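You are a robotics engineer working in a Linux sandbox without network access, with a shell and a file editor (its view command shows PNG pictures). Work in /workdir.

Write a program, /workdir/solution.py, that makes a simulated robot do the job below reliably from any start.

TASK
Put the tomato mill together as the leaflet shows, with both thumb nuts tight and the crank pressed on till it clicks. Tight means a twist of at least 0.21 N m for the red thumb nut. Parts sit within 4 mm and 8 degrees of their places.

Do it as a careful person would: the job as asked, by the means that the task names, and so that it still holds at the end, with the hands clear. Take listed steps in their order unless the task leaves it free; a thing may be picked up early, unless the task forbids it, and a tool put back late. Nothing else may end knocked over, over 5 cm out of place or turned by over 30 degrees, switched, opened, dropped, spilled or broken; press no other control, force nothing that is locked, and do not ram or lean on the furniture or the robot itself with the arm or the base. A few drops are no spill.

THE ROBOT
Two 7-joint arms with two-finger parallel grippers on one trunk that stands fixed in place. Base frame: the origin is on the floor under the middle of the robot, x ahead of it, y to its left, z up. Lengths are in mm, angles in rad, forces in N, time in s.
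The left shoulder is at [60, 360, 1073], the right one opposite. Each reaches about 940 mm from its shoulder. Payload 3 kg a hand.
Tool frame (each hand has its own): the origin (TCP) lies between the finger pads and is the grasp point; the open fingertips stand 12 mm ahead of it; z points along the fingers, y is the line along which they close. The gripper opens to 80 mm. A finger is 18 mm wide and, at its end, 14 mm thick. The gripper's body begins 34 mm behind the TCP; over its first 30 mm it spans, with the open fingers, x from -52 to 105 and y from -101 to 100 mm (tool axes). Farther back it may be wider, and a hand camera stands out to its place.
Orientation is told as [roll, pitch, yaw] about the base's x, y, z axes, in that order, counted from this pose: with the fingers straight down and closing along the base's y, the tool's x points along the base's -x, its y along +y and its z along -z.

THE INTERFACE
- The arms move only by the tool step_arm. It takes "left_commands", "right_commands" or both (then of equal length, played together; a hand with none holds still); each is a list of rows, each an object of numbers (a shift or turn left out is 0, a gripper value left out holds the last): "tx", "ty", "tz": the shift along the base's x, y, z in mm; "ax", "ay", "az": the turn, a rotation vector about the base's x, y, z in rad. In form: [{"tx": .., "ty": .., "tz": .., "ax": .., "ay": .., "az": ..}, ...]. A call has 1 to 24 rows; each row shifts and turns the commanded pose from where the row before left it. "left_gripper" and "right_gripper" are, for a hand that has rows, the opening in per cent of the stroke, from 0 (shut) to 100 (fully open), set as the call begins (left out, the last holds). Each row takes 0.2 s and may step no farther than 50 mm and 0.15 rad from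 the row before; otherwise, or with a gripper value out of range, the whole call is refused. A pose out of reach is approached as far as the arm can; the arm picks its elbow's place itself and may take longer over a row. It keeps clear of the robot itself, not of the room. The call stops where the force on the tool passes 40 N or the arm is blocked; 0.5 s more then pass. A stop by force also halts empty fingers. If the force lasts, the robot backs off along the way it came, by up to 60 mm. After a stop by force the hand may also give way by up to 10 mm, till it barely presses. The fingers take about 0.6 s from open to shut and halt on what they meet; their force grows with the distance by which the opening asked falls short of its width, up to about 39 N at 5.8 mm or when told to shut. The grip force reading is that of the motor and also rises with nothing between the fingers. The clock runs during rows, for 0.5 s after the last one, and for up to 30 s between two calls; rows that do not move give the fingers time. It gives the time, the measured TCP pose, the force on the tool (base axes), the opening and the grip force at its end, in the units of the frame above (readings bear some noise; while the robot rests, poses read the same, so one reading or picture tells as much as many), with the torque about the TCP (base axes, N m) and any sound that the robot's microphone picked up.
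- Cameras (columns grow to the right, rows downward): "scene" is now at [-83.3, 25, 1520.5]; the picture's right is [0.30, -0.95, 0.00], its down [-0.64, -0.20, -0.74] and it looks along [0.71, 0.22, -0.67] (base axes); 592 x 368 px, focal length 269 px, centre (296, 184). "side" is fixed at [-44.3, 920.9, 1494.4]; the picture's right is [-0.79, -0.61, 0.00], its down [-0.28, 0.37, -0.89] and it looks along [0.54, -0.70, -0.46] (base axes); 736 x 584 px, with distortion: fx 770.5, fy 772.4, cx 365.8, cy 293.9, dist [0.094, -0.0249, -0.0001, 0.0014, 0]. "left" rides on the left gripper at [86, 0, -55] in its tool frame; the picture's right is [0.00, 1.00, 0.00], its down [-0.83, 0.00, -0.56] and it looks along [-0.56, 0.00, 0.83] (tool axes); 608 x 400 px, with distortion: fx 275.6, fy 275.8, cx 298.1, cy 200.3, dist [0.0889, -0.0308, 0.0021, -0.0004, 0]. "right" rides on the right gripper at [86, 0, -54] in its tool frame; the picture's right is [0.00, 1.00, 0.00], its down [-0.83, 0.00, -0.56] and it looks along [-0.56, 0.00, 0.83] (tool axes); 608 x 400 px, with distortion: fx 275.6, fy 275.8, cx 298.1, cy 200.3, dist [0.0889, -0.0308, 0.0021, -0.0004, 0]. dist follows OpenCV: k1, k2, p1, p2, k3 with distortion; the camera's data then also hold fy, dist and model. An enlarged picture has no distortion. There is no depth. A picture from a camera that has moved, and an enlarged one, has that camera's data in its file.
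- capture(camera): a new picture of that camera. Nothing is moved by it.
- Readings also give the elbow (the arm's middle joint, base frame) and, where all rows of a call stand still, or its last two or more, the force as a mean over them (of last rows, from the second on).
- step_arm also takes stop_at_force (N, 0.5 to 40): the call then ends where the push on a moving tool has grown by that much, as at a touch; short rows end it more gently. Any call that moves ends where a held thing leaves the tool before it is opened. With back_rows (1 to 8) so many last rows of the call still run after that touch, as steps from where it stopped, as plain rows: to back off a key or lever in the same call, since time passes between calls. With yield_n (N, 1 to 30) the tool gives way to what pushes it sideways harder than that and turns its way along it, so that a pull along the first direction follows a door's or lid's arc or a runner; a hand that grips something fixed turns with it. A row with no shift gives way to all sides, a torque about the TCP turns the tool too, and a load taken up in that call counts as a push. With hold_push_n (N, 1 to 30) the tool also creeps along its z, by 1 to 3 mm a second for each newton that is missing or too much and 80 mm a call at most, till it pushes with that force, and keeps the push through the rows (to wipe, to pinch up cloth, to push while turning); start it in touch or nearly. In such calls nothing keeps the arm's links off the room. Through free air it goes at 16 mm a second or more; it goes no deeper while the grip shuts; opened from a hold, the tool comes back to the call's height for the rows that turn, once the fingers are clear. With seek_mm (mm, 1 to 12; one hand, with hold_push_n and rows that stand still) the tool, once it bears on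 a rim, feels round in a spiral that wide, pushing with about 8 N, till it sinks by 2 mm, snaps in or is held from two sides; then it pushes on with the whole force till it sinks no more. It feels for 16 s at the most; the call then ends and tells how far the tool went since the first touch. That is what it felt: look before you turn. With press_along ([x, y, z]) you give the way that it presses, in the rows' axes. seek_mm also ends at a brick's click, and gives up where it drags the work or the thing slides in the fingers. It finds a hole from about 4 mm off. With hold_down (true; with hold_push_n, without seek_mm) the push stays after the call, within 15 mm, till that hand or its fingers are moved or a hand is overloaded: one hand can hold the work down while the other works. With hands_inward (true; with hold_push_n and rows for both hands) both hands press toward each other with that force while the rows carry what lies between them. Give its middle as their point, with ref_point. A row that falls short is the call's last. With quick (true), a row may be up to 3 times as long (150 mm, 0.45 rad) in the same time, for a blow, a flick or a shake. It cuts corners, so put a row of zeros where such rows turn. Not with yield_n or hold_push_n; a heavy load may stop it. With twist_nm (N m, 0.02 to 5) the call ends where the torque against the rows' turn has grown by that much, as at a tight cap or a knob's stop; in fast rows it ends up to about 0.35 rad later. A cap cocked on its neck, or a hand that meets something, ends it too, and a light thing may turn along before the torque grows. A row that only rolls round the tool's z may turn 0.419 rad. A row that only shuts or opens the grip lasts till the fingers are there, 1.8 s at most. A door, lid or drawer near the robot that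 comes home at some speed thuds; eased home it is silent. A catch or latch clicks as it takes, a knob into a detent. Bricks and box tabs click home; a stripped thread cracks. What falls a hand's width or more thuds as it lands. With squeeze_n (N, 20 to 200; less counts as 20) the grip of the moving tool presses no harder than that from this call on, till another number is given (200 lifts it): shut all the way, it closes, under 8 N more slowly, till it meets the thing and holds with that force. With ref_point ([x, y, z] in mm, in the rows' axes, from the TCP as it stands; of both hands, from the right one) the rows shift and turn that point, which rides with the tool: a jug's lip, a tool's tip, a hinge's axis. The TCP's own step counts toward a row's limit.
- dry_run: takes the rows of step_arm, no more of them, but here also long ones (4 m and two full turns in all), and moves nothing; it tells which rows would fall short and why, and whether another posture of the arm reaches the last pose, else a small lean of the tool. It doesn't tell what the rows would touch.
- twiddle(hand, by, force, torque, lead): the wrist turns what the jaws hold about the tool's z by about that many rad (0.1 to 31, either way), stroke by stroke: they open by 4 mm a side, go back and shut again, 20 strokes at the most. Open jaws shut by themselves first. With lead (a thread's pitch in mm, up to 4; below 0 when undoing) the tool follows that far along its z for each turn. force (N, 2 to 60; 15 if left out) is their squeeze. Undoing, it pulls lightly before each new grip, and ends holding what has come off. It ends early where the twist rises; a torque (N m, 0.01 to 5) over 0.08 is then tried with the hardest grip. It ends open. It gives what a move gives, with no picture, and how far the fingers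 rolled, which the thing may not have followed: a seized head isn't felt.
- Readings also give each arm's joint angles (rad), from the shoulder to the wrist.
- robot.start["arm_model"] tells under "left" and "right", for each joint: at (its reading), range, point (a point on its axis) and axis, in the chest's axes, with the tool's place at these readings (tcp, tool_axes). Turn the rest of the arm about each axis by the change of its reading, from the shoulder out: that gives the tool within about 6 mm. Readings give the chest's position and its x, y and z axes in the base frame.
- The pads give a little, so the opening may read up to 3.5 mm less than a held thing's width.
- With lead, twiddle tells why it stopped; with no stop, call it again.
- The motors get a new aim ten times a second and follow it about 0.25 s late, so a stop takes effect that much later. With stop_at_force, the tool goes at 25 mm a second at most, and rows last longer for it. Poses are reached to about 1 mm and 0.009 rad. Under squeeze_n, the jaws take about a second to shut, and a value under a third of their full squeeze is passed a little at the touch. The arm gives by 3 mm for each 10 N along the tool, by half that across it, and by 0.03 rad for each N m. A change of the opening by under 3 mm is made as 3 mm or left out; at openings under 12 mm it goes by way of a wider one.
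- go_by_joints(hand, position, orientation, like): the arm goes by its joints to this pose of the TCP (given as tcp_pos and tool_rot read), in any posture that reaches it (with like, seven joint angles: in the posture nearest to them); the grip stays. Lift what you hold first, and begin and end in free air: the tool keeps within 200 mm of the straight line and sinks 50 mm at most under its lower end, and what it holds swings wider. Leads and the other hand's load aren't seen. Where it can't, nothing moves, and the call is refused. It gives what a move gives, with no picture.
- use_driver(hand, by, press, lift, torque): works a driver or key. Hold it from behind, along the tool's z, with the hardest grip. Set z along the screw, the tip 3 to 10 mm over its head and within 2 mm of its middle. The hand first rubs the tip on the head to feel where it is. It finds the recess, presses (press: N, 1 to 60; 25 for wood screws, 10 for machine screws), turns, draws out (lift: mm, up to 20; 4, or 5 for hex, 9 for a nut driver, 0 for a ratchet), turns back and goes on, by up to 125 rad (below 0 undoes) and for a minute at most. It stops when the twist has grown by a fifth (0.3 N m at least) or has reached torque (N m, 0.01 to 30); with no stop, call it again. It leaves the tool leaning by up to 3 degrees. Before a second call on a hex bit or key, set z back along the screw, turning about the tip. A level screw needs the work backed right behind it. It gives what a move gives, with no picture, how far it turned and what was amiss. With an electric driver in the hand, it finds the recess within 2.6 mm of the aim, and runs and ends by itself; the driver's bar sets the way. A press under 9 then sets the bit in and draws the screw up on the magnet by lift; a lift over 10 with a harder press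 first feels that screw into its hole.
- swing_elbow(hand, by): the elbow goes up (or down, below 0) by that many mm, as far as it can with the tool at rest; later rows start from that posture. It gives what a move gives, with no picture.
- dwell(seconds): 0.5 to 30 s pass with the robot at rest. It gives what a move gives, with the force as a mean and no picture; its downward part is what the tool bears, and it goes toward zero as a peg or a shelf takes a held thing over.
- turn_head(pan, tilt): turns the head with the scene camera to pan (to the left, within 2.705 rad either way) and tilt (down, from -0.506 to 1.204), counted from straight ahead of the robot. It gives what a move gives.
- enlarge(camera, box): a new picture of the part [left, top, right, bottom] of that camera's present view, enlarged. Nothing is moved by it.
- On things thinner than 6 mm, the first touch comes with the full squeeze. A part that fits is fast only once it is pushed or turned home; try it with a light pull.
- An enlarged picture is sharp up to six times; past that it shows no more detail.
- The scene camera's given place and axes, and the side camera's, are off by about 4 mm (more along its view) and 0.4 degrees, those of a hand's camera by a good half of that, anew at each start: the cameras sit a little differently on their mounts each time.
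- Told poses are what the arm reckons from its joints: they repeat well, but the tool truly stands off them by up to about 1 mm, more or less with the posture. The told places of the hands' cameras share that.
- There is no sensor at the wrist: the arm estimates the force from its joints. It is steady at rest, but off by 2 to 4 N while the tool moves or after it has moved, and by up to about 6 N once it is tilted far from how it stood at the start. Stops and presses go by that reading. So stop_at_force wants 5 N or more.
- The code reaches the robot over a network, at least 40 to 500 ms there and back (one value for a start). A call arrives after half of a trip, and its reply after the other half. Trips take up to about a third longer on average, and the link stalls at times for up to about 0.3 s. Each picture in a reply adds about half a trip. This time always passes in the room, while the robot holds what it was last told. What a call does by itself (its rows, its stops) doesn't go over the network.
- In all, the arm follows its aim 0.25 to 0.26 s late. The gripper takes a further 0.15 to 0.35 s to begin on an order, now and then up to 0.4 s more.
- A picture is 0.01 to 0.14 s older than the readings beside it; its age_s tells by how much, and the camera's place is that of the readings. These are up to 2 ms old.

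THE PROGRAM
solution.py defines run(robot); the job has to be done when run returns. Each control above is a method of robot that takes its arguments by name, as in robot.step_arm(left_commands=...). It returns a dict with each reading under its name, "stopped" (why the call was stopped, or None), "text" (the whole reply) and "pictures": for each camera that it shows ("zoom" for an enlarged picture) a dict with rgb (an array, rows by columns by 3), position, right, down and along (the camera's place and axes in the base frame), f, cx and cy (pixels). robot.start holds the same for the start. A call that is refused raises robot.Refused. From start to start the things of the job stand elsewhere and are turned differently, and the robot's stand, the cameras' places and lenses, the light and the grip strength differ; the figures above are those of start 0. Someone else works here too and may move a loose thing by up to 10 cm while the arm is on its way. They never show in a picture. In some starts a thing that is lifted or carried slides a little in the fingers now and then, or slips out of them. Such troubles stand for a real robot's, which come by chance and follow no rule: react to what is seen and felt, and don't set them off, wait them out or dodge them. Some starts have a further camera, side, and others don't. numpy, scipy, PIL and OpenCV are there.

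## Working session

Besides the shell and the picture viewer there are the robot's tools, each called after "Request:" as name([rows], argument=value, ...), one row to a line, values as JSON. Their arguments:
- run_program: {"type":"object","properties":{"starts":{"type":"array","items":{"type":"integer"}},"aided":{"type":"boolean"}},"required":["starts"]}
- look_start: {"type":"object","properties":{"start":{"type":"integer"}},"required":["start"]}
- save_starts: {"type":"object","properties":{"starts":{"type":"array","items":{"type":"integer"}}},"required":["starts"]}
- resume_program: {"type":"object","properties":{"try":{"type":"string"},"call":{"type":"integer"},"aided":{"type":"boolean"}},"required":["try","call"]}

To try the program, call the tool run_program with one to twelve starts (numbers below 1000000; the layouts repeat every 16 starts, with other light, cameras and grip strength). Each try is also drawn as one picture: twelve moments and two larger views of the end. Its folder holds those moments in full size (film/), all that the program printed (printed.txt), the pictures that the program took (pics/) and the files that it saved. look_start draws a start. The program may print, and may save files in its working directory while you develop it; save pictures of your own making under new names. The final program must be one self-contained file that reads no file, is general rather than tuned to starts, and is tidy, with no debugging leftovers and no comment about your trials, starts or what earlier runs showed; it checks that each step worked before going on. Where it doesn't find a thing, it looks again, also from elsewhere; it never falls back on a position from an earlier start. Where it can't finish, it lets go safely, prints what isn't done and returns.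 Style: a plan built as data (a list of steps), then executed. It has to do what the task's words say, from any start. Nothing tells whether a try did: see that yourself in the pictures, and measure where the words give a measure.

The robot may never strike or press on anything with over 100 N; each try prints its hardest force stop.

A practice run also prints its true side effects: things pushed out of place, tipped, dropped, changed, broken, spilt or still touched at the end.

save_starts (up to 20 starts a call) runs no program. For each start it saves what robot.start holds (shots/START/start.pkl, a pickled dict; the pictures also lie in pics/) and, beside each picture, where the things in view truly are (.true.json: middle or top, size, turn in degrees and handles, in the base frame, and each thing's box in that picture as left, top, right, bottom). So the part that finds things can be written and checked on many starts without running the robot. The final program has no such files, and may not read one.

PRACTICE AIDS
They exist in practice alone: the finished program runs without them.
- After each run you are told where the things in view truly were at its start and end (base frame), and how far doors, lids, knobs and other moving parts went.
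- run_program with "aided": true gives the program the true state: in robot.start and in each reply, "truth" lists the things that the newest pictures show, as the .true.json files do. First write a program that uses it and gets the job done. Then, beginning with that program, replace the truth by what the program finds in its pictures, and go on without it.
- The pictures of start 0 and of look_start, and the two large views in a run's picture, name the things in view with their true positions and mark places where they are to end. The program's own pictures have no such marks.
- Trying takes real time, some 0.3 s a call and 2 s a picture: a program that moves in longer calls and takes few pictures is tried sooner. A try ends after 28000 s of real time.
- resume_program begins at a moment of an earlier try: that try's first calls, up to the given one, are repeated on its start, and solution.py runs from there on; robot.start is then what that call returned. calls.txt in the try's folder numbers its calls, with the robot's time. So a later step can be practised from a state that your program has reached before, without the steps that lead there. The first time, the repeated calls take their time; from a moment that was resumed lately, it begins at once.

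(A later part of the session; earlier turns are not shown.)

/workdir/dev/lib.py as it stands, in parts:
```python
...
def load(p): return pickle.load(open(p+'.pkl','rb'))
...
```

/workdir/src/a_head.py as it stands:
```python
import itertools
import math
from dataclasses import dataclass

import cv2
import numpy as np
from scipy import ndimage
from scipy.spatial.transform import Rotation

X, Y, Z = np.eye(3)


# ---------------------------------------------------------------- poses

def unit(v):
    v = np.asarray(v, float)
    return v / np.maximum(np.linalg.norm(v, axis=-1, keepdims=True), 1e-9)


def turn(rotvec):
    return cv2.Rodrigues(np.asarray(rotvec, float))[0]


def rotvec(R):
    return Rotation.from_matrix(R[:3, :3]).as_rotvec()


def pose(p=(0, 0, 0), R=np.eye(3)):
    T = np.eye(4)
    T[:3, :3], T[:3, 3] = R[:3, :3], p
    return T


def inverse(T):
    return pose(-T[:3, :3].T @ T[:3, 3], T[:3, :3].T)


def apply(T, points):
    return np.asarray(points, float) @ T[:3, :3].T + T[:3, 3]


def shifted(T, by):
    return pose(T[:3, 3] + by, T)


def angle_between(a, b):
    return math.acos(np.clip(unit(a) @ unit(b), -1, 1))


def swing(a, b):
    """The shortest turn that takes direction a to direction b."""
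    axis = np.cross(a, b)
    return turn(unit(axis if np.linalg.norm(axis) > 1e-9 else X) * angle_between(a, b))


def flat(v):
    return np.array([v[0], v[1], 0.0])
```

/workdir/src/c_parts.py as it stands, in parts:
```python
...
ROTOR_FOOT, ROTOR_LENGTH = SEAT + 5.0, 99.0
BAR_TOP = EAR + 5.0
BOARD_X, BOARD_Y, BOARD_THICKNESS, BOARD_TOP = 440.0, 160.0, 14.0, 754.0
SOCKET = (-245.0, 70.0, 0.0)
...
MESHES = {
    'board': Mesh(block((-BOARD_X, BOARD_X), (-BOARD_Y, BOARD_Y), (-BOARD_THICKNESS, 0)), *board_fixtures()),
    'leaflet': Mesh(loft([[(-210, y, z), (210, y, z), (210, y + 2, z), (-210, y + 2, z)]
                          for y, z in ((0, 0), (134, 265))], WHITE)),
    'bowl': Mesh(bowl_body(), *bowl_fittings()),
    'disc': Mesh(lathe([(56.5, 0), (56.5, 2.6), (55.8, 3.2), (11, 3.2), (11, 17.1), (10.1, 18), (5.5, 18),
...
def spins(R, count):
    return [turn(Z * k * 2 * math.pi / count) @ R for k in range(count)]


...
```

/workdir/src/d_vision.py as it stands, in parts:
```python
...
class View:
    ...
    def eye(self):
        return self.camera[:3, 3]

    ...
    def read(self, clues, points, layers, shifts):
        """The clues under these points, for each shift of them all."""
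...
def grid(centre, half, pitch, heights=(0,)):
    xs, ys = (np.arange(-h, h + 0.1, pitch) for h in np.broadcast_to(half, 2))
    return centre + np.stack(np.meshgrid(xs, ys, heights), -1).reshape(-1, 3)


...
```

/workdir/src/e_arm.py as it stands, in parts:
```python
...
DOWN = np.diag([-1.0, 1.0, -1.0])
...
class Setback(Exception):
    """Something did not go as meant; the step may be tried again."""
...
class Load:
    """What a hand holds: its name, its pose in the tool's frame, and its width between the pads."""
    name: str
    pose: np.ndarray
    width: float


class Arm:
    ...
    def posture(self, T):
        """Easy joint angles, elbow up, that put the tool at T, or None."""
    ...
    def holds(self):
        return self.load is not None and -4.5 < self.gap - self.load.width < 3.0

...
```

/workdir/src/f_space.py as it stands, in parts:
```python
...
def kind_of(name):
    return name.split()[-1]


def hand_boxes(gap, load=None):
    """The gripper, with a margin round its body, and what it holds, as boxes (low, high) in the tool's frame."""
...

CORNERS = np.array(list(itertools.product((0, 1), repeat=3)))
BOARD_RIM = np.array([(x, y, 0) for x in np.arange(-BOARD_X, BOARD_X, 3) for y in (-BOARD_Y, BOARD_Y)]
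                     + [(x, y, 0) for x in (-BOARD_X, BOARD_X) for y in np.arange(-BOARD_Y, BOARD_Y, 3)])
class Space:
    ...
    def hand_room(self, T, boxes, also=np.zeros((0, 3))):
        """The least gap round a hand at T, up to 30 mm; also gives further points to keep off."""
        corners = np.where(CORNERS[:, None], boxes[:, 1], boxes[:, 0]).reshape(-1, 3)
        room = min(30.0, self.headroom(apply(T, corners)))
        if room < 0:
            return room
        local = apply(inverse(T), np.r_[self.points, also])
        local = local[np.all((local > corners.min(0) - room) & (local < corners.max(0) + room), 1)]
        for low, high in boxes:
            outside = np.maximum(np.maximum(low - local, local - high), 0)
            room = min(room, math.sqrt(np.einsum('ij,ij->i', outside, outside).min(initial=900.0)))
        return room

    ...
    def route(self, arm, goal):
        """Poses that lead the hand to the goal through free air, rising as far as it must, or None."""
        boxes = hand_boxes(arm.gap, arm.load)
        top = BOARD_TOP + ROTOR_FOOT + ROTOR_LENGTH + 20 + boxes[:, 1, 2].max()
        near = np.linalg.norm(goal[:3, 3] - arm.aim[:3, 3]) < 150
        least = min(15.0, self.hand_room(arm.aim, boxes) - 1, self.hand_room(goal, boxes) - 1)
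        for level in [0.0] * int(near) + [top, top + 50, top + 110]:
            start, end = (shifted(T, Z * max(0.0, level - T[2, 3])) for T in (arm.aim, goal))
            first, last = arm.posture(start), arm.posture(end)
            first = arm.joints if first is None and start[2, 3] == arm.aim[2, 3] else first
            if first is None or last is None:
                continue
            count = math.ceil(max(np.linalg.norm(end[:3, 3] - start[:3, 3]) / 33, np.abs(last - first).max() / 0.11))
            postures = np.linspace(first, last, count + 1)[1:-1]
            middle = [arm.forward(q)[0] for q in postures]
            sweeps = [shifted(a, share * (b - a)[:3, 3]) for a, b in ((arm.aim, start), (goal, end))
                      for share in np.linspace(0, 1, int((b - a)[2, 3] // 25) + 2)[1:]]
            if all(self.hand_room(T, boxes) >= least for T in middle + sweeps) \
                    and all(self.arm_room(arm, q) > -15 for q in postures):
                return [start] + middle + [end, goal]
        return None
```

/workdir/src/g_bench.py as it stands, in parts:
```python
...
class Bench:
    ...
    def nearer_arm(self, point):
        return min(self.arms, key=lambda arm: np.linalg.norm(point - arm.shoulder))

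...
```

```bash
cd /workdir && cat src/g_bench.py; cat dev/x_survey.py; cat build.sh; cat dev/lib.py
```

```text
# ---------------------------------------------------------------- finding things

SURE = 0.36
THINGS = ('leaflet', 'bowl', 'bar', 'disc', 'crank', 'first nut', 'second nut', 'rotor', 'spring', 'bush')
BULKY = ('leaflet', 'bowl', 'bar')
VANTAGES = ((0.0, 0.45, 560), (0.6, 0.45, 430), (-0.6, 0.45, 430), (0.0, 0.15, 430))  # side, slant, distance


class Bench:
    """Where everything is, and the looking that finds it out."""

    def __init__(self, robot):
        self.robot = robot
        self.arms = [Arm(robot, 'left'), Arm(robot, 'right')]
        self.poses, self.fitted, self.overview = {}, [], None

    def space(self, *without):
        return Space({name: T for name, T in self.poses.items() if name not in without})

    def solids(self, *without):
        """The known things as (mesh, pose), to be allowed for in pictures."""
        return [(FIXTURES if name == 'board' else MESHES[kind_of(name)], T)
                for name, T in self.poses.items() if name not in without]

    def place(self, name, T):
        """Note a thing's pose; the fitted parts go with the bowl."""
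        if name == 'bowl':
            for part in self.fitted:
                self.poses[part] = T @ inverse(self.poses['bowl']) @ self.poses[part]
        self.poses[name] = T

    def move(self, arm, goal):
        route = self.space().route(arm, goal)
        if route is None:
            raise Setback(f'the {arm.name} hand has no free way')
        stopped = arm.follow(route)
        if arm.load and not arm.holds():
            raise Setback(f'the {arm.load.name} has slipped out')
        if stopped or not arm.is_at(goal, 4.0):
            raise Setback(f'the {arm.name} hand did not get there ({stopped})')

    def park(self, arm):
        rest = pose(arm.shoulder + (290, -30 * arm.side, 110), heading(-0.4 * arm.side))
        if not arm.is_at(rest, 20):
            self.move(arm, rest)

    def travel(self, arm, goal):
        """Bring a hand to the goal, with the other one out of its way."""
        self.park(self.arms[arm is self.arms[0]])
        self.move(arm, goal)

    def nearer_arm(self, point):
        return min(self.arms, key=lambda arm: np.linalg.norm(point - arm.shoulder))

    def viewpoints(self, arm, name, point, distance):
        """Two free poses that show a point from directions about square to each other, or none."""
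        space, boxes, options = self.space(), hand_boxes(STROKE), []
        others = [cloud for mesh, T in self.solids(name, *self.fitted) for cloud in [apply(T, mesh.cloud) - point]]
        others = np.concatenate(others)
        others = others[others[:, 2] > 12]
        for side in np.arange(-4, 5) * 0.4:
            for slant, stretch in ((0.5, 1.0), (0.5, 1.35), (0.25, 1.35), (0.4, 1.9)):
                T = arm.viewpoint(point, arm.azimuth(point) + side, slant, distance * stretch)
                sight = unit(apply(T, arm.mount[:3, 3]) - point)
                blocked = np.linalg.norm(np.cross(others, sight), axis=1).min(initial=99) < 10
                effort = space.effort(arm, [T], boxes, 15.0)
                if effort is not None:
                    options.append((side, effort + stretch + 2 * blocked + 0.1 * abs(side), T))
                    if not blocked:
                        break
        pairs = [(a[1] + b[1] + abs(abs(a[0] - b[0]) - 1.6), a[2], b[2])
                 for a, b in itertools.combinations(options, 2) if a[0] != b[0]]
        best = min(pairs, key=lambda pair: pair[0])[1:] if pairs else []
        return sorted(best, key=lambda T: angle_between(T[:3, 0], arm.tool[:3, 0]))

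    def close_views(self, arm, name, point, radius):
        views = []
        for T in self.viewpoints(arm, name, point, 150 + 1.2 * radius):
            self.travel(arm, T)
            if arm.gap < STROKE - 5:
                arm.jaws(STROKE)
            views.append(arm.zoom(point, radius))
            views[-1].hidden_by = views[-1].hand + self.solids(name)
        return views

    def inspect(self, name, guess, arm=None):
        """Look closely where a thing is thought to be; tells whether it is there, and notes its pose."""
        kind = kind_of(name)
        point, radius = apply(guess, MESHES[kind].middle), min(MESHES[kind].radius, 118) + 14
        known, self.poses[name] = self.poses.get(name), guess
        try:
            first = arm or self.nearer_arm(point)
            views = self.close_views(first, name, point, radius)
        finally:
            self.poses.pop(name) if known is None else self.poses.update({name: known})
        if kind == 'bowl':
            for view in views:
                view.hidden_by = view.hand + self.solids(name)
        T, sure = identify(kind, guess, views) if views else (guess, 0.0)
        socket = apply(self.poses['board'], np.add(SOCKET, 7 * Z))
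        if sure < SURE or kind != 'rotor' and np.linalg.norm(apply(T, MESHES[kind].middle) - socket) < 8:
            return False
        self.place(name, T)
        return True

    def take_overview(self, side, slant, distance):
        """Views of the whole work top from above: (spots, view) for small things, and wide views."""
        board, tiles, wide = self.poses['board'], [], []
        for arm in self.arms:
            centre = apply(board, (-230 * arm.side, 20, 0))
            for stretch in (1.0, 0.85, 1.2):
                T = arm.viewpoint(centre, side - 0.15 * arm.side, slant, distance * stretch)
                if self.space().effort(arm, [T], hand_boxes(STROKE), 15.0) is not None:
                    break
            else:
                continue
            self.move(arm, T) if distance > 500 else self.travel(arm, T)
            wide.append(arm.zoom(centre, 1000))
            for x, y in itertools.product((60, 240, 420), (-110, 80, 270)):
                spot = apply(board, (-x * arm.side, y, -3))
                tiles.append((grid(spot, 105, 3.0), arm.zoom(spot, 150)))
        return tiles, wide

    def candidates(self, name):
        """Poses at which the overview seems to show a thing, likeliest first."""
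        kind = kind_of(name)
        core, (tiles, wide) = ROUND_CORES.get(kind, MESHES[kind]), self.overview
        if kind in BULKY:
            offsets = itertools.product((-330, 0, 330), (350,) if kind == 'leaflet' else (50,))
            spots = [apply(self.poses['board'], (x, y, -14 * (kind == 'leaflet'))) for x, y in offsets]
            tiles = [(grid(spot, (250, 170), 5.0), view) for spot in spots for view in wide]
        hits, slack = [], 4.0 if kind in BULKY else 2.2
        for spots, view in tiles:
            view.hidden_by = view.masked = view.hand + self.solids(name)
            best = distinct(scan(core, WAYS_OF_LYING[kind], spots, [view], slack)[:150], core, 25, 2)
            hits += [(score, T, view) for score, T in best]
        checked = []
        for score, T, view in sorted(hits, key=lambda hit: -hit[0])[:10]:
            T, sure = fit(core, T, [view], (slack, slack, 1.0), (min(0.1, 3 / core.radius),) * 3, count=250)
            checked.append((score + sure * colours_agree(core, T, [view]), T))
        return [T for _, T in distinct(sorted(checked, key=lambda hit: -hit[0]), core, 25, 3)]

    def search(self, name):
        """Look for a thing all over the work top, from one vantage after another."""
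        for vantage in [None] * (self.overview is not None) + list(VANTAGES):
            if vantage:
                self.overview = self.take_overview(*vantage)
            for T in self.candidates(name):
                if name == 'leaflet':
                    return self.place(name, T)
                if self.inspect(name, T):
                    return
        raise Setback(f'the {name} is nowhere to be seen')

    def locate(self, name, arm=None):
        """Make sure of a thing's pose, with that arm's camera if one is given."""
        if name in self.poses and self.inspect(name, self.poses[name], arm):
            return
        self.overview = None
        self.search(name)
        if arm and not self.inspect(name, self.poses[name], arm):
            raise Setback(f'the {arm.name} hand cannot see the {name}')

    def find_board(self):
        for rise, pitch in ((140, -0.05), (200, -0.25), (90, 0.1)):
            for arm in self.arms:
                over = pose(arm.shoulder + (310, -140 * arm.side, rise), heading(-0.15 * arm.side, pitch))
                arm.follow([shifted(arm.aim, Z * max(0.0, over[2, 3] - arm.aim[2, 3] - 80)), over])
                arm.jaws(STROKE)
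                arm.sight_fingers()
            views = [arm.zoom(apply(arm.tool, 400 * Z), 1000) for arm in self.arms]
            spots = grid(np.array([600, 0, BOARD_TOP - BOARD_THICKNESS]), (350, 250), 8.0)
            hits = distinct(scan(MESHES['board'], WAYS_OF_LYING['board'], spots, views, 7.0), MESHES['board'], 20, 4)
            tries = [fit(MESHES['board'], T, views, (6, 6, 1), (0.001, 0.001, 0.015), count=900) for _, T in hits]
            T, sure = max(tries, key=lambda t: t[1])
            if sure > SURE:
                return self.place('board', T)
        raise Setback('the board is nowhere to be seen')

    def calibrate(self, arm):
        """Settle how a hand's camera sits, from steep and slanting views of the bowl."""
        point, views, finger_views = apply(self.poses['bowl'], 110 * Z), [], []
        for side, slant in ((-1.1, 0.55), (-1.1, 0.1), (0.0, 0.6), (1.1, 0.1), (1.1, 0.55)):
            T = arm.viewpoint(point, arm.azimuth(point) + side, slant, 300)
            if self.space().effort(arm, [T], hand_boxes(STROKE), 15.0) is not None:
                self.travel(arm, T)
                views.append(arm.zoom(point, 130))
                finger_views = finger_views or arm.sight_fingers()
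        if len(views) > 2 and finger_views:
            arm.mount = fit_camera(arm.mount, self.poses['bowl'], views, finger_views)[0]

    def survey(self):
        self.find_board()
        for name in THINGS:
            self.search(name)
            if name == 'bowl':
                for arm in self.arms:
                    self.calibrate(arm)


import pickle,time
np.set_printoptions(precision=2,suppress=True,linewidth=200)
def show(n,T):
    k=kind_of(n); return f"{n} {apply(T,MESHES[k].middle).round(1)} tilt {math.degrees(angle_between(T[:3,2],Z)):.1f} yaw {math.degrees(math.atan2(T[1,0],T[0,0])):.1f}"
_id=identify
def identify(kind,guess,views):
    T,s=_id(kind,guess,views); print('  id',f'{s:.2f}',show(kind,T)); return T,s
_fc=fit_camera
def fit_camera(m,T,v,f):
    m2,T2=_fc(m,T,v,f); d=m2@inverse(m); print('  cal',len(v),d[:3,3],np.degrees(rotvec(d)),show('bowl',T2)); return m2,T2
def run(robot):
    b=Bench(robot); t=time.process_time()
    b.survey(); print(show('board',b.poses['board']),show('leaflet',b.poses['leaflet']),'cpu',time.process_time()-t)
    b.inspect('bowl',b.poses['bowl'],b.arms[0]); b.inspect('bowl',b.poses['bowl'],b.arms[1])
#!/bin/bash
# ./build.sh [extra dev file]
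cd /workdir; cat src/*.py $1 > solution.py; python3 -m py_compile solution.py; date
import glob,pickle,time,sys,os,json
import numpy as np
np.set_printoptions(precision=2,suppress=True,linewidth=200)
for _f in sorted(glob.glob('/workdir/src/*.py')):
    exec(compile(open(_f).read(),_f,'exec'),globals())
def load(p): return pickle.load(open(p+'.pkl','rb'))
def draw(view,things,count=1200,col=(0,255,0),rot=True,scale=1):
    im=view.rgb.copy()
    if scale!=1: im=cv2.resize(im,None,fx=scale,fy=scale,interpolation=cv2.INTER_CUBIC)
    for m,T in things:
        _,px,_,w=view.outline(m,T,count)
        for p,ww in zip(px,w):
            q=np.rint((p+0.5)*scale-0.5).astype(int)
            im[q[1],q[0]]=col if ww==1 else (0,200,255)
    return im[::-1,::-1].copy() if rot else im
def sheet(ims,cols=3,path='/tmp/a.png',labels=None):
    h=max(i.shape[0] for i in ims); w=max(i.shape[1] for i in ims)
    W=np.zeros((h*((len(ims)+cols-1)//cols),w*cols,3),np.uint8)
    for k,i in enumerate(ims):
        i=np.ascontiguousarray(i)
        if labels: cv2.putText(i,str(labels[k]),(3,14),0,0.45,(255,255,0),1,cv2.LINE_AA)
        W[h*(k//cols):h*(k//cols)+i.shape[0],w*(k%cols):w*(k%cols)+i.shape[1]]=i
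    cv2.imwrite(path,W[:,:,::-1])
def tri(obs):
    """obs: (view,(u,v) in the 180-degree turned picture)"""
    A=np.zeros((3,3));b=np.zeros(3);rs=[]
    for v,p in obs:
        p=v.size-1-np.array(p,float)
        r=unit(v.camera[:3,:3]@np.r_[(p-v.centre)/v.focal,1]); M=np.eye(3)-np.outer(r,r); A+=M;b+=M@v.eye;rs.append((M,v.eye))
    P=np.linalg.solve(A,b); return P,[round(float(np.linalg.norm(M@(P-e))),2) for M,e in rs]
def mkview(d):
    v=View.__new__(View); v.camera=d['camera']; v.focal=d['focal']; v.centre=d['centre']; v.rgb=d['rgb']; v.size=np.array(v.rgb.shape[1::-1]); v.maps={}
    v.hidden_by=[(Mesh(*finger_solids(80)),d['tool'])] if d.get('tool') is not None else []
    v.hand=v.masked=v.hidden_by; v.tool=d.get('tool')
    return v
def dataset(s):
    d=load(f'/workdir/data/{s}'); return {k:(mkview(v) if k!='truth' else v) for k,v in d.items()}
def tname(t): return t['name'].split()[-1]
```

```bash
cd /workdir && ls runs; cat runs/012_start11/printed.txt | head -80; ls dev; cat truth.py; python3 - <<'E'
import json
d=json.load(open('/workdir/shots/0/pics/000_scene.true.json')) if __import__('os').path.exists('/workdir/shots/0/pics/000_scene.true.json') else None
print(json.dumps(d)[:2500])
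E
```

```text
002_start0
003_start0
004_start13
005_start13
006_start0
006_start13
006_start4
006_start7
007_start13
007_start4
008_start13
009_start0
010_start1
010_start10
010_start11
010_start12
010_start2
010_start3
010_start4
010_start5
010_start6
010_start7
010_start8
010_start9
011_start13
011_start14
011_start15
012_start11
  id 0.85 bowl [491.9 -31.1 829.3] tilt 0.0 yaw -90.8
  cal 5 [0.17 0.04 0.11] [0.25 0.59 0.09] bowl [490.2 -31.8 829.7] tilt 0.3 yaw -91.1
  cal 5 [-0.13 -0.06  0.06] [ 0.04  0.05 -0.02] bowl [492.1 -31.4 829.3] tilt 0.1 yaw -90.9
  id 0.90 bar [ 581.9 -333.   764. ] tilt 0.0 yaw 89.1
  id 0.81 disc [345.  246.5 761.6] tilt 0.0 yaw 0.9
  id 0.76 crank [ 489.7 -403.8  765.2] tilt 82.9 yaw 155.5
  id 0.79 nut [ 456.3 -295.   762.6] tilt 0.0 yaw -56.6
  id 0.80 nut [ 464.7 -202.   762. ] tilt 0.0 yaw -1.3
  id 0.17 rotor [535.9 393.  783.5] tilt 23.1 yaw 89.3
  id 0.73 rotor [689.3 354.3 787.4] tilt 23.2 yaw 84.7
  id 0.60 spring [369.  147.  770.3] tilt 0.0 yaw 1.2
  id 0.61 bush [536.4 385.1 763.4] tilt 0.0 yaw 0.4
board [487.6 -31.9 753.8] tilt 0.0 yaw -91.1 leaflet [ 810.7 -259.6  872.6] tilt 0.5 yaw -92.3 cpu 43.715740063
  id 0.80 bowl [490.1 -32.  830.1] tilt 0.2 yaw -91.1
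  id 0.85 bowl [491.8 -31.4 829.7] tilt 0.1 yaw -90.9
base.py
lib.py
mont.py
shapes.py
t1.py
t2.py
t3.py
t4.py
t5.py
t6.py
t7.py
t8.py
t9.py
x_collect.py
x_survey.py
import json,glob,pickle,sys
for s in range(16):
    th={}
    for f in sorted(glob.glob(f'shots/{s}/pics/*.true.json')):
        for t in json.load(open(f))['things']:
            th[(t['name'],tuple(t['centre']))]=t
    st=pickle.load(open(f'shots/{s}/start.pkl','rb'))
    print('== start',s,'L',st['left_tcp_pos'],'R',st['right_tcp_pos'],st['head pan, tilt'],st['chest position'],list(st['pictures']))
    for k in sorted(th):
        t=th[k]; print('  ',t['name'].ljust(20),t['centre'],t['size'],t['yaw'],t['tilt'],t['foot_top_z'],{a:b for a,b in t.items() if a not in('name','centre','size','yaw','tilt','foot_top_z','box')} or '')
{"time_s": 0.0, "things": [{"name": "tomato mill bowl", "centre": [692.0, -1.0, 829.0], "size": [252.0, 284.0, 151.0], "yaw": -90.0, "tilt": 0, "foot_top_z": [754.0, 905.0], "box": [333, 159, 404, 216]}, {"name": "sieve disc", "centre": [607.0, 222.0, 763.0], "size": [113.0, 113.0, 18.0], "yaw": 97.0, "tilt": 0, "foot_top_z": [754.0, 772.0], "box": [286, 197, 315, 219]}, {"name": "mill rotor", "centre": [853.0, 274.0, 796.0], "size": [101.0, 101.0, 99.0], "yaw": 167.0, "tilt": 37, "foot_top_z": [714.0, 877.0], "box": [295, 150, 318, 173]}, {"name": "short spring", "centre": [843.0, 355.0, 771.0], "size": [17.0, 17.0, 34.0], "yaw": -109.0, "tilt": 0, "foot_top_z": [754.0, 788.0]}, {"name": "cross bar", "centre": [788.0, -301.0, 764.0], "size": [252.0, 26.0, 5.0], "yaw": -90.0, "tilt": 0, "foot_top_z": [762.0, 767.0], "box": [408, 194, 478, 213]}, {"name": "bearing bush", "centre": [675.0, 396.0, 761.0], "size": [24.0, 24.0, 15.0], "yaw": -55.0, "tilt": 0, "foot_top_z": [754.0, 769.0]},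 {"name": "red thumb nut", "centre": [667.0, -287.0, 762.0], "size": [30.0, 30.0, 17.0], "yaw": -138.0, "tilt": 0, "foot_top_z": [754.0, 771.0], "box": [436, 221, 446, 230]}, {"name": "red thumb nut", "centre": [683.0, -175.0, 762.0], "size": [30.0, 30.0, 17.0], "yaw": -3.0, "tilt": 0, "foot_top_z": [754.0, 771.0], "box": [404, 211, 413, 219]}, {"name": "mill crank", "centre": [599.0, -264.0, 767.0], "size": [86.0, 25.0, 45.0], "yaw": 93.0, "tilt": 82, "foot_top_z": [749.0, 784.0], "box": [421, 230, 450, 247]}, {"name": "grey prep board", "centre": [686.0, -2.0, 754.0], "size": [880.0, 320.0, 28.0], "yaw": -90.0, "tilt": 0, "foot_top_z": [740.0, 768.0], "box": [241, 163, 496, 274]}]}
```

View /workdir/start0/pics/000_scene.png

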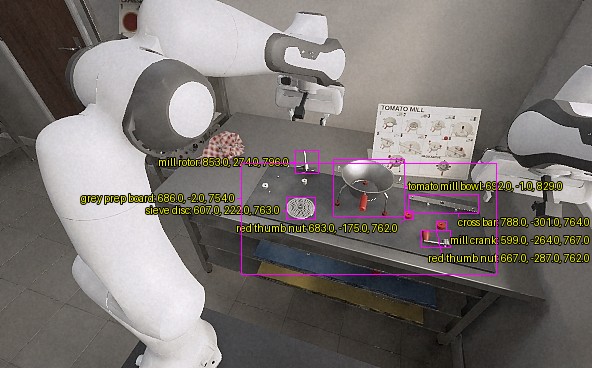

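```bash
cd /workdir && cat > dev/tab.py <<'E'
import sys; sys.path.insert(0,'dev')
import pickle
for s in range(16):
    tr=pickle.load(open(f'/workdir/data/{s}.pkl','rb'))['truth']
    out=[]
    for t in tr:
        n=t['name'].split()[-1]; c=t['centre']
        out.append(f"{n}({c[0]:.0f},{c[1]:.0f},{c[2]:.0f})"+(f"y{t['yaw']:.0f}" if n in('bowl','crank','bar','board') else '')+(f"t{t['tilt']}" if t['tilt'] else ''))
    print(s,' '.join(out))
E
python3 dev/tab.py; cat dev/t8.py
```

```text
0 bowl(692,-1,829)y-90 disc(607,222,763) rotor(853,274,796)t37 spring(843,355,771) bar(788,-301,764)y-90 bush(675,396,761) nut(667,-287,762) nut(683,-175,762) crank(599,-264,767)y93t82 board(686,-2,754)y-90
1 bowl(651,-20,829)y-90 disc(634,233,763) rotor(749,393,800)t25 spring(777,149,771) bar(745,-320,764)y-90 bush(530,366,761) nut(575,-188,762) nut(697,-324,762) crank(502,-325,767)y-102t82 board(645,-20,754)y-90
2 bowl(601,-20,829)y-90 disc(475,354,763) rotor(770,260,790)t10 spring(642,131,771) bar(695,-320,764)y-90 bush(722,350,761) nut(547,-296,762) nut(564,-358,762) crank(428,-265,759)y-165t97 board(595,-20,754)y-90
3 bowl(501,30,829)y-90 disc(392,287,763) rotor(679,307,793)t27 spring(399,407,771) bar(595,-270,764)y-90 bush(650,392,761) nut(422,-316,762) nut(541,-182,762) crank(532,-351,767)y109t82 board(495,30,754)y-90 leaflet(790,-213,873)
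4 bowl(701,30,829)y-90 disc(545,299,763) rotor(815,247,800)t23 spring(789,422,771) bar(795,-270,764)y-90 bush(822,362,761) nut(578,-188,762) nut(518,-152,755)t90 crank(573,-290,767)y-114t82 board(695,30,754)y-90
5 bowl(584,-52,824)y177t5 disc(595,254,763) rotor(672,412,800)t23 spring(539,376,771) bar(771,-295,764)y-90 bush(783,405,761) nut(529,-321,762) nut(604,-281,762) crank(613,-353,767)y37t82 board(670,5,754)y-90
6 bowl(551,-20,829)y-90 disc(441,214,763) rotor(700,329,803) spring(696,235,771) bar(645,-320,764)y-90 bush(489,322,761) nut(535,-194,762) nut(387,-203,762) crank(381,-267,760)y-134t103 leaflet(874,-256,873)
7 bowl(494,11,829)y-91 disc(372,248,763) rotor(676,237,793)t41 spring(394,357,771) bar(584,-290,764)y-91 bush(615,339,761) nut(498,-153,762) nut(523,-239,762) crank(438,-321,767)y-151t82 board(488,11,754)y-91
8 bowl(545,42,829)y-90 disc(385,275,763) rotor(694,260,798)t31 spring(688,369,771) bar(641,-257,764)y-90 bush(391,378,761) nut(450,-297,762) nut(531,-266,762) crank(430,-221,767)y-55t82 board(539,42,754)y-90
9 bowl(525,47,829)y175 disc(491,307,763) rotor(697,414,802)t16 spring(498,411,771) bar(677,-271,764)y-90 bush(688,286,761) nut(529,-339,762) nut(468,-296,762) crank(536,-194,767)y-36t82 board(579,30,754)y-90
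10 bowl(533,-29,829)y-88 disc(383,347,763) rotor(699,269,794)t25 spring(637,369,771) bar(636,-326,764)y-88 bush(635,133,761) nut(507,-204,762) nut(554,-405,762) crank(475,-324,767)y43t82 board(527,-29,754)y-88
11 bowl(492,-31,829)y-91 disc(346,247,763) rotor(690,355,786)t23 spring(369,148,771) bar(581,-333,764)y-91 bush(538,385,761) nut(464,-202,762) nut(456,-295,762) crank(489,-404,767)y155t82 board(486,-31,754)y-91
12 bowl(501,30,829)y-90 disc(394,410,763) rotor(395,275,800)t25 spring(528,432,771) bar(595,-270,764)y-90 bush(587,199,761) nut(324,-82,752)t35 nut(504,-334,762) crank(366,-275,767)y-177t82
13 bowl(551,-20,829)y-90 disc(399,282,763) rotor(710,337,797)t34 spring(584,390,771) bar(645,-320,764)y-90 bush(344,165,747)t180 nut(573,-210,762) nut(387,-199,762) crank(466,-370,767)y-54t82 board(545,-20,754)y-90
14 bowl(637,-74,829)y-89 disc(547,149,763) rotor(682,314,801)t21 spring(641,83,771) bar(738,-372,764)y-89 bush(506,333,761) nut(483,-249,762) nut(662,-406,762) crank(667,-322,767)y26t82
15 bowl(580,10,829)y92 disc(526,323,763) rotor(742,393,800)t25 spring(489,433,771) bar(695,-270,764)y-90 bush(390,288,747)t180 nut(575,-362,762) nut(577,-250,762) crank(505,-191,767)y41t82 board(595,30,754)y-90
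from lib import *
out={}
for s in map(int,sys.argv[2:]):
    d=dataset(s); rng=np.random.default_rng(s)
    for t in d['truth']:
        k=tname(t); key=f"{k}_{int(t['centre'][0])}_"
        if key+'0' not in d or (sys.argv[1]!='all' and k not in sys.argv[1]): continue
        V=[d[key+'0'],d[key+'1']]; c=np.array(t['centre'],float); t0=time.time(); p=c.copy()
        if k=='bowl': p+=turn(Z*math.radians(t['yaw']))@Y*30
        p[2]=754; T,sc=identify(k,pose(p+rng.uniform(-10,10,3)-flat(MESHES[k].middle)*(k!="bowl")),V)
        e=apply(T,MESHES[k].middle)-c; tilt=math.degrees(angle_between(T[:3,2],Z)); yaw=math.degrees(math.atan2(T[1,0],T[0,0]))
        print(s,k.ljust(6),f"{sc:.2f} col {colours_agree(MESHES[k],T,V):.2f}",e.round(1),f"tilt {tilt:.1f}/{t['tilt']}",f"yaw {yaw:.1f}/{t['yaw']}" if k in('bowl','bar','crank','rotor') else '',f'{time.time()-t0:.1f}s')
        out[s,key]=T
pickle.dump(out,open(f'/tmp/fit{sys.argv[2]}.pkl','wb'))
```

```bash
cd /workdir && cat > src/h_grips.py <<'E'
# ---------------------------------------------------------------- ways to take a part and to put it down

STEEPEST = math.radians(52)
STANDOFF = 45.0


@dataclass
class Hold:
    """An upright stretch of a part that the pads can take, and the heights for the TCP on it, best first."""
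    width: float
    span: tuple
    heights: tuple
    x: float = 0.0
    round: bool = True  # else the jaws can close only along the part's y


HOLDS = {
    'disc': [Hold(22.0, (3.2, 17), (21.5,))],
    'rotor': [Hold(8.0, (31, 98), (80, 65, 50))],
    'spring': [Hold(17.0, (0, 34), (37, 28, 17))],
    'bar': [Hold(25.6, (0, 7), (9,), x, False) for x in (0, -35, 35)],
    'bush': [Hold(24.0, (5.5, 14.5), (18.5, 10, 1))],
    'nut': [Hold(29.6, (4, 17), (15.5, 10.5, 3))],
    'crank': [Hold(21.8, (0, 19), (14,), 0, False), Hold(25.0, (26, 42), (34,), 63)],
}
ROLLERS = ('spring', 'bush', 'nut')


@dataclass
class Move:
    """One carry: the arm, where it takes its load with the jaws that far open, and where it leaves it."""
    cost: float
    arm: Arm
    load: Load
    pick: np.ndarray
    opening: float
    leave: np.ndarray = None
    fits: bool = False


def askew(load):
    """The angle between a load's upright and the line of the fingers."""
    return angle_between(load.pose[:3, 2], -Z)


def tool_poses(kind, T):
    """The ways to put the pads on a part at pose T: (cost, tool pose, hold), likeliest first."""
    axis, found = T[:3, 2], []
    level = unit(np.cross(Z if abs(axis[2]) < 0.998 else X, axis))
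    for order, hold in enumerate(HOLDS[kind]):
        first, count = (level, 24) if hold.round else (T[:3, 1], 2)
        for spin, lean in itertools.product(np.arange(count) * 2 * math.pi / count, np.radians(range(-180, 180, 5))):
            closing = turn(axis * spin) @ first
            fingers = turn(closing * lean) @ -axis
            if angle_between(fingers, -Z) < STEEPEST:
                R = np.c_[np.cross(closing, fingers), closing, fingers]
                cost = 2 * abs(lean) + 0.7 * angle_between(fingers, -Z) + abs(closing[2]) + order
                found += [(cost + 0.4 * rank, pose(apply(T, (hold.x, 0, height)), R), hold)
                          for rank, height in enumerate(hold.heights)]
    return sorted(found, key=lambda way: way[0])


def grips(space, arms, name, T, wanted):
    """The grips on a part at pose T that there is room and reach for, as moves without an end."""
    own = apply(T, MESHES[kind_of(name)].cloud)
    for cost, first, hold in tool_poses(kind_of(name), T):
        if not wanted(Load(name, inverse(first) @ T, hold)):
            continue
        line = apply(T, [(hold.x, 0, z) for z in np.arange(*hold.span, 0.5)])
        for rise, spare in itertools.product((0, 2, 4, 6, 9), (16, 8)):
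            tool, boxes = shifted(first, rise * Z), hand_boxes(hold.width + spare)
            x, _, z = apply(inverse(tool), line).T
            if ((np.abs(x) < 8) & (z > -6) & (z < 11)).sum() < 9 or space.hand_room(tool, boxes, own) < 1.2:
                continue
            way = [tool @ pose(-back * Z) for back in (0, 12, 25, STANDOFF)] + [shifted(tool, 30 * Z)]
            for arm in arms:
                effort = space.effort(arm, way, boxes, 1.2, own)
                if effort is not None:
                    total = cost + effort + 0.1 * rise + 0.5 * (spare < 16)
                    yield cost, Move(total, arm, Load(name, inverse(tool) @ T, hold), tool, hold.width + spare)
            break


def fitting(space, arm, load, step, seat):
    """The easiest pose in which the tool can leave its load on the seat: (cost, pose), or None."""
    boxes, options = hand_boxes(load.hold.width + 9), []
    count = 2 if kind_of(load.name) == 'bar' else 24
    for k, R in enumerate(spins(np.eye(3), count)):
        seated = seat @ pose(R=R) @ inverse(load.pose)
        over = shifted(seated, Z * (CLEAR - step.seat[2]))
        if arm.posture(over) is None:
            continue
        for fall in np.arange(0, step.fall + 1, 2):
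            tool = shifted(seated, fall * Z)
            if space.hand_room(tool, boxes) >= 1.2:
                effort = space.effort(arm, [tool, shifted(tool, 15 * Z), over], boxes, 1.2)
                if effort is not None:
                    options.append((effort + 0.05 * fall + step.facing * (k > 0), tool))
                break
    return min(options, key=lambda option: option[0], default=None)


def free_spots(space, board, radius, near):
    """Clear places on the board with their costs, best first: roomy ones near a given point."""
    local = grid(np.zeros(3), (BOARD_X - 40 - radius, max(BOARD_Y - 45 - radius, 0)), 30.0)
    spots = apply(board, local)
    room = np.array([np.linalg.norm(space.things[::4, :2] - spot[:2], axis=1).min() for spot in spots]) - radius
    costs = np.linalg.norm(flat_all(spots - near), axis=1) / 200 + (110 - room).clip(0) / 40
    hits = [(costs[k], spots[k]) for k in np.argsort(costs) if room[k] > 15]
    kept = []
    for cost, spot in hits:
        if all(np.linalg.norm(spot - other) > 80 for _, other in kept):
            kept.append((cost, spot))
    return kept


def flat_all(v):
    return v * (1, 1, 0)


def restings(load, up):
    """How a load may be stood down, given what is up for it now: (cost, what is then up), in the tool's frame."""
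    kind, axis = kind_of(load.name), load.pose[:3, 2]
    leans = [(0.08 * lean, lean) for lean in range(0, 41 if kind == 'rotor' else 16, 5)]
    if kind in ROLLERS and axis @ up < -0.3:
        leans += [(3 + 0.08 * lean, 90 + lean) for lean in range(0, 16, 5)]
    hinge = unit(np.cross(axis, -Z))
    ways = [(cost, turn(hinge * math.radians(lean)) @ axis) for cost, lean in leans] + [(9.0, up)]
    return [(cost, way) for cost, way in ways if angle_between(way, -Z) < STEEPEST]


def setting_down(space, arm, load, up, spots):
    """The best pose in which the tool can leave its load on one of the spots: (cost, pose), or None."""
    mesh, boxes, options = MESHES[kind_of(load.name)], hand_boxes(load.hold.width + 12), []
    corners = box_corners(boxes)
    for cost, way in restings(load, up):
        lowest = (apply(load.pose, mesh.verts) @ way).min()
        fall = max(0.3, lowest - (corners @ way).min() + 1.4)
        if fall > 4.5 or options and cost > min(option[0] for option in options):
            continue
        for price, spot in spots[:6]:
            for R in spins(swing(DOWN @ way, Z) @ DOWN, 12):
                tool = pose(spot - flat(R @ apply(load.pose, mesh.middle)) + (fall - lowest) * Z, R)
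                way_in = [tool, tool @ pose(-STANDOFF * Z), shifted(tool, 30 * Z)]
                effort = space.effort(arm, way_in, boxes, 1.2)
                if effort is not None and space.hand_room(shifted(tool, 8 * Z), hand_boxes(0, load)) > 6:
                    options.append((cost + 0.3 * fall + price + effort, tool))
            if options:
                break
    return min(options, key=lambda option: option[0], default=None)


def cheapest(offers, ending, patience):
    """Give the offered grips an ending each, for as long as a better move may come."""
    best, count = None, 0
    for floor, move in offers:
        if best and (floor > best.cost or count > patience):
            break
        end = ending(move) if not best or move.cost < best.cost else None
        count += best is not None
        if end and (not best or move.cost + end[0] < best.cost):
            best = replace(move, cost=move.cost + end[0], leave=end[1])
    return best


def choose_move(bench, step, name, failed):
    """The next carry for a part: to its seat if a grip allows that, else to where and how it can be taken better."""
    T, space, seat = bench.poses[name], bench.space(name), bench.poses['bowl'] @ pose(step.seat)
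    known = {}

    def to_seat(arm, load):
        key = arm.name, tuple(load.pose[:3, 0 if step.facing else 2:].round(1).flat)
        if key not in known:
            known[key] = fitting(space, arm, load, step, seat)
        return known[key]

    def fresh(offers):
        return ((floor, move) for floor, move in offers
                if not any(move.arm is old.arm and np.allclose(move.pick, old.pick, atol=(0.4, 0.4, 0.4, 6))
                           for old in failed))

    hold = HOLDS[kind_of(name)][0]
    offers = grips(space, bench.arms, name, T,
                   lambda load: askew(load) <= step.askew + 0.01 and (load.hold is hold or step.askew > 0))
    move = cheapest(fresh(offers), lambda move: to_seat(move.arm, move.load), 60)
    if move:
        return replace(move, fits=True)
    square = Load(name, inverse(pose(hold.heights[0] * Z, DOWN)), hold)
    able = [arm for arm in bench.arms if to_seat(arm, square)] or [bench.nearer_arm(seat[:3, 3])]
    spots = {arm: spots_for(bench, space, name, arm if arm in able else able[0], arm) for arm in bench.arms}
    offers = grips(space, bench.arms, name, T, lambda load: True)
    move = cheapest(fresh(offers),
                    lambda move: setting_down(space, move.arm, move.load, move.pick[2, :3], spots[move.arm]), 400)
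    if move is None:
        raise Setback(f'no hand can get at the {name}')
    return move


def spots_for(bench, space, name, taker, giver):
    """Where one arm may put a part down for an arm, the same or the other, to take it."""
    near = (taker.shoulder + giver.shoulder) / 2 * (1, 0.7, 1) + 420 * X
    return free_spots(space, bench.poses['board'], MESHES[kind_of(name)].radius, near)


E
python3 - <<'E'
import re
def sub(f,a,b,n=1):
    s=open(f).read(); assert a in s,(f,a); open(f,'w').write(s.replace(a,b) if n==0 else s.replace(a,b,n))
sub('src/a_head.py','from dataclasses import dataclass','from dataclasses import dataclass, replace')
sub('src/a_head.py','return np.array([v[0], v[1], 0.0])','return np.asarray(v, float) * (1, 1, 0)')
sub('src/h_grips.py','flat_all(spots','flat(spots')
sub('src/h_grips.py','''def flat_all(v):
    return v * (1, 1, 0)


''','')
sub('src/e_arm.py','''    """What a hand holds: its name, its pose in the tool's frame, and its width between the pads."""
    name: str
    pose: np.ndarray
    width: float''','''    """What a hand holds: its name, its pose in the tool's frame, and the stretch of it between the pads."""
    name: str
    pose: np.ndarray
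    hold: 'Hold\'''')
sub('src/e_arm.py','self.load.width','self.load.hold.width')
sub('src/f_space.py','''CORNERS = np.array(list(itertools.product((0, 1), repeat=3)))
''','''def box_corners(boxes):
    ends = np.array(list(itertools.product((0, 1), repeat=3)))
    return np.where(ends[:, None], boxes[:, 1], boxes[:, 0]).reshape(-1, 3)


''')
sub('src/f_space.py','corners = np.where(CORNERS[:, None], boxes[:, 1], boxes[:, 0]).reshape(-1, 3)','corners = box_corners(boxes)')
sub('src/c_parts.py','BOARD_X, BOARD_Y','CLEAR = ROTOR_FOOT + ROTOR_LENGTH + 20.0  # a height at which a carried part passes over the mill\nBOARD_X, BOARD_Y')
sub('src/f_space.py','BOARD_TOP + ROTOR_FOOT + ROTOR_LENGTH + 20 +','BOARD_TOP + CLEAR +')
E
ls /tmp/fit*.pkl; python3 -c "
import pickle
d=pickle.load(open('/workdir/shots/0/start.pkl','rb')); print(d.keys()); print(d['arm_model']['left']['range'])"
```

```text
/tmp/fit0.pkl
/tmp/fit8.pkl
dict_keys(['stopped', 'text', 'time', 'left_tcp_pos', 'left_tool_rot', 'left_force', 'left_wrist_torque', 'left_finger_gap', 'left_finger_force', 'left_joint angles', 'left_elbow', 'right_tcp_pos', 'right_tool_rot', 'right_force', 'right_wrist_torque', 'right_finger_gap', 'right_finger_force', 'right_joint angles', 'right_elbow', 'chest position', 'chest axes', 'head pan, tilt', 'pictures', 'arm_model'])
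[[-2.86234, 2.86234], [-1.72788, 1.72788], [-2.86234, 2.86234], [0.10472, 3.03687], [-2.86234, 2.86234], [-0.57596, 3.12414], [-3.64774, 2.07694]]
```

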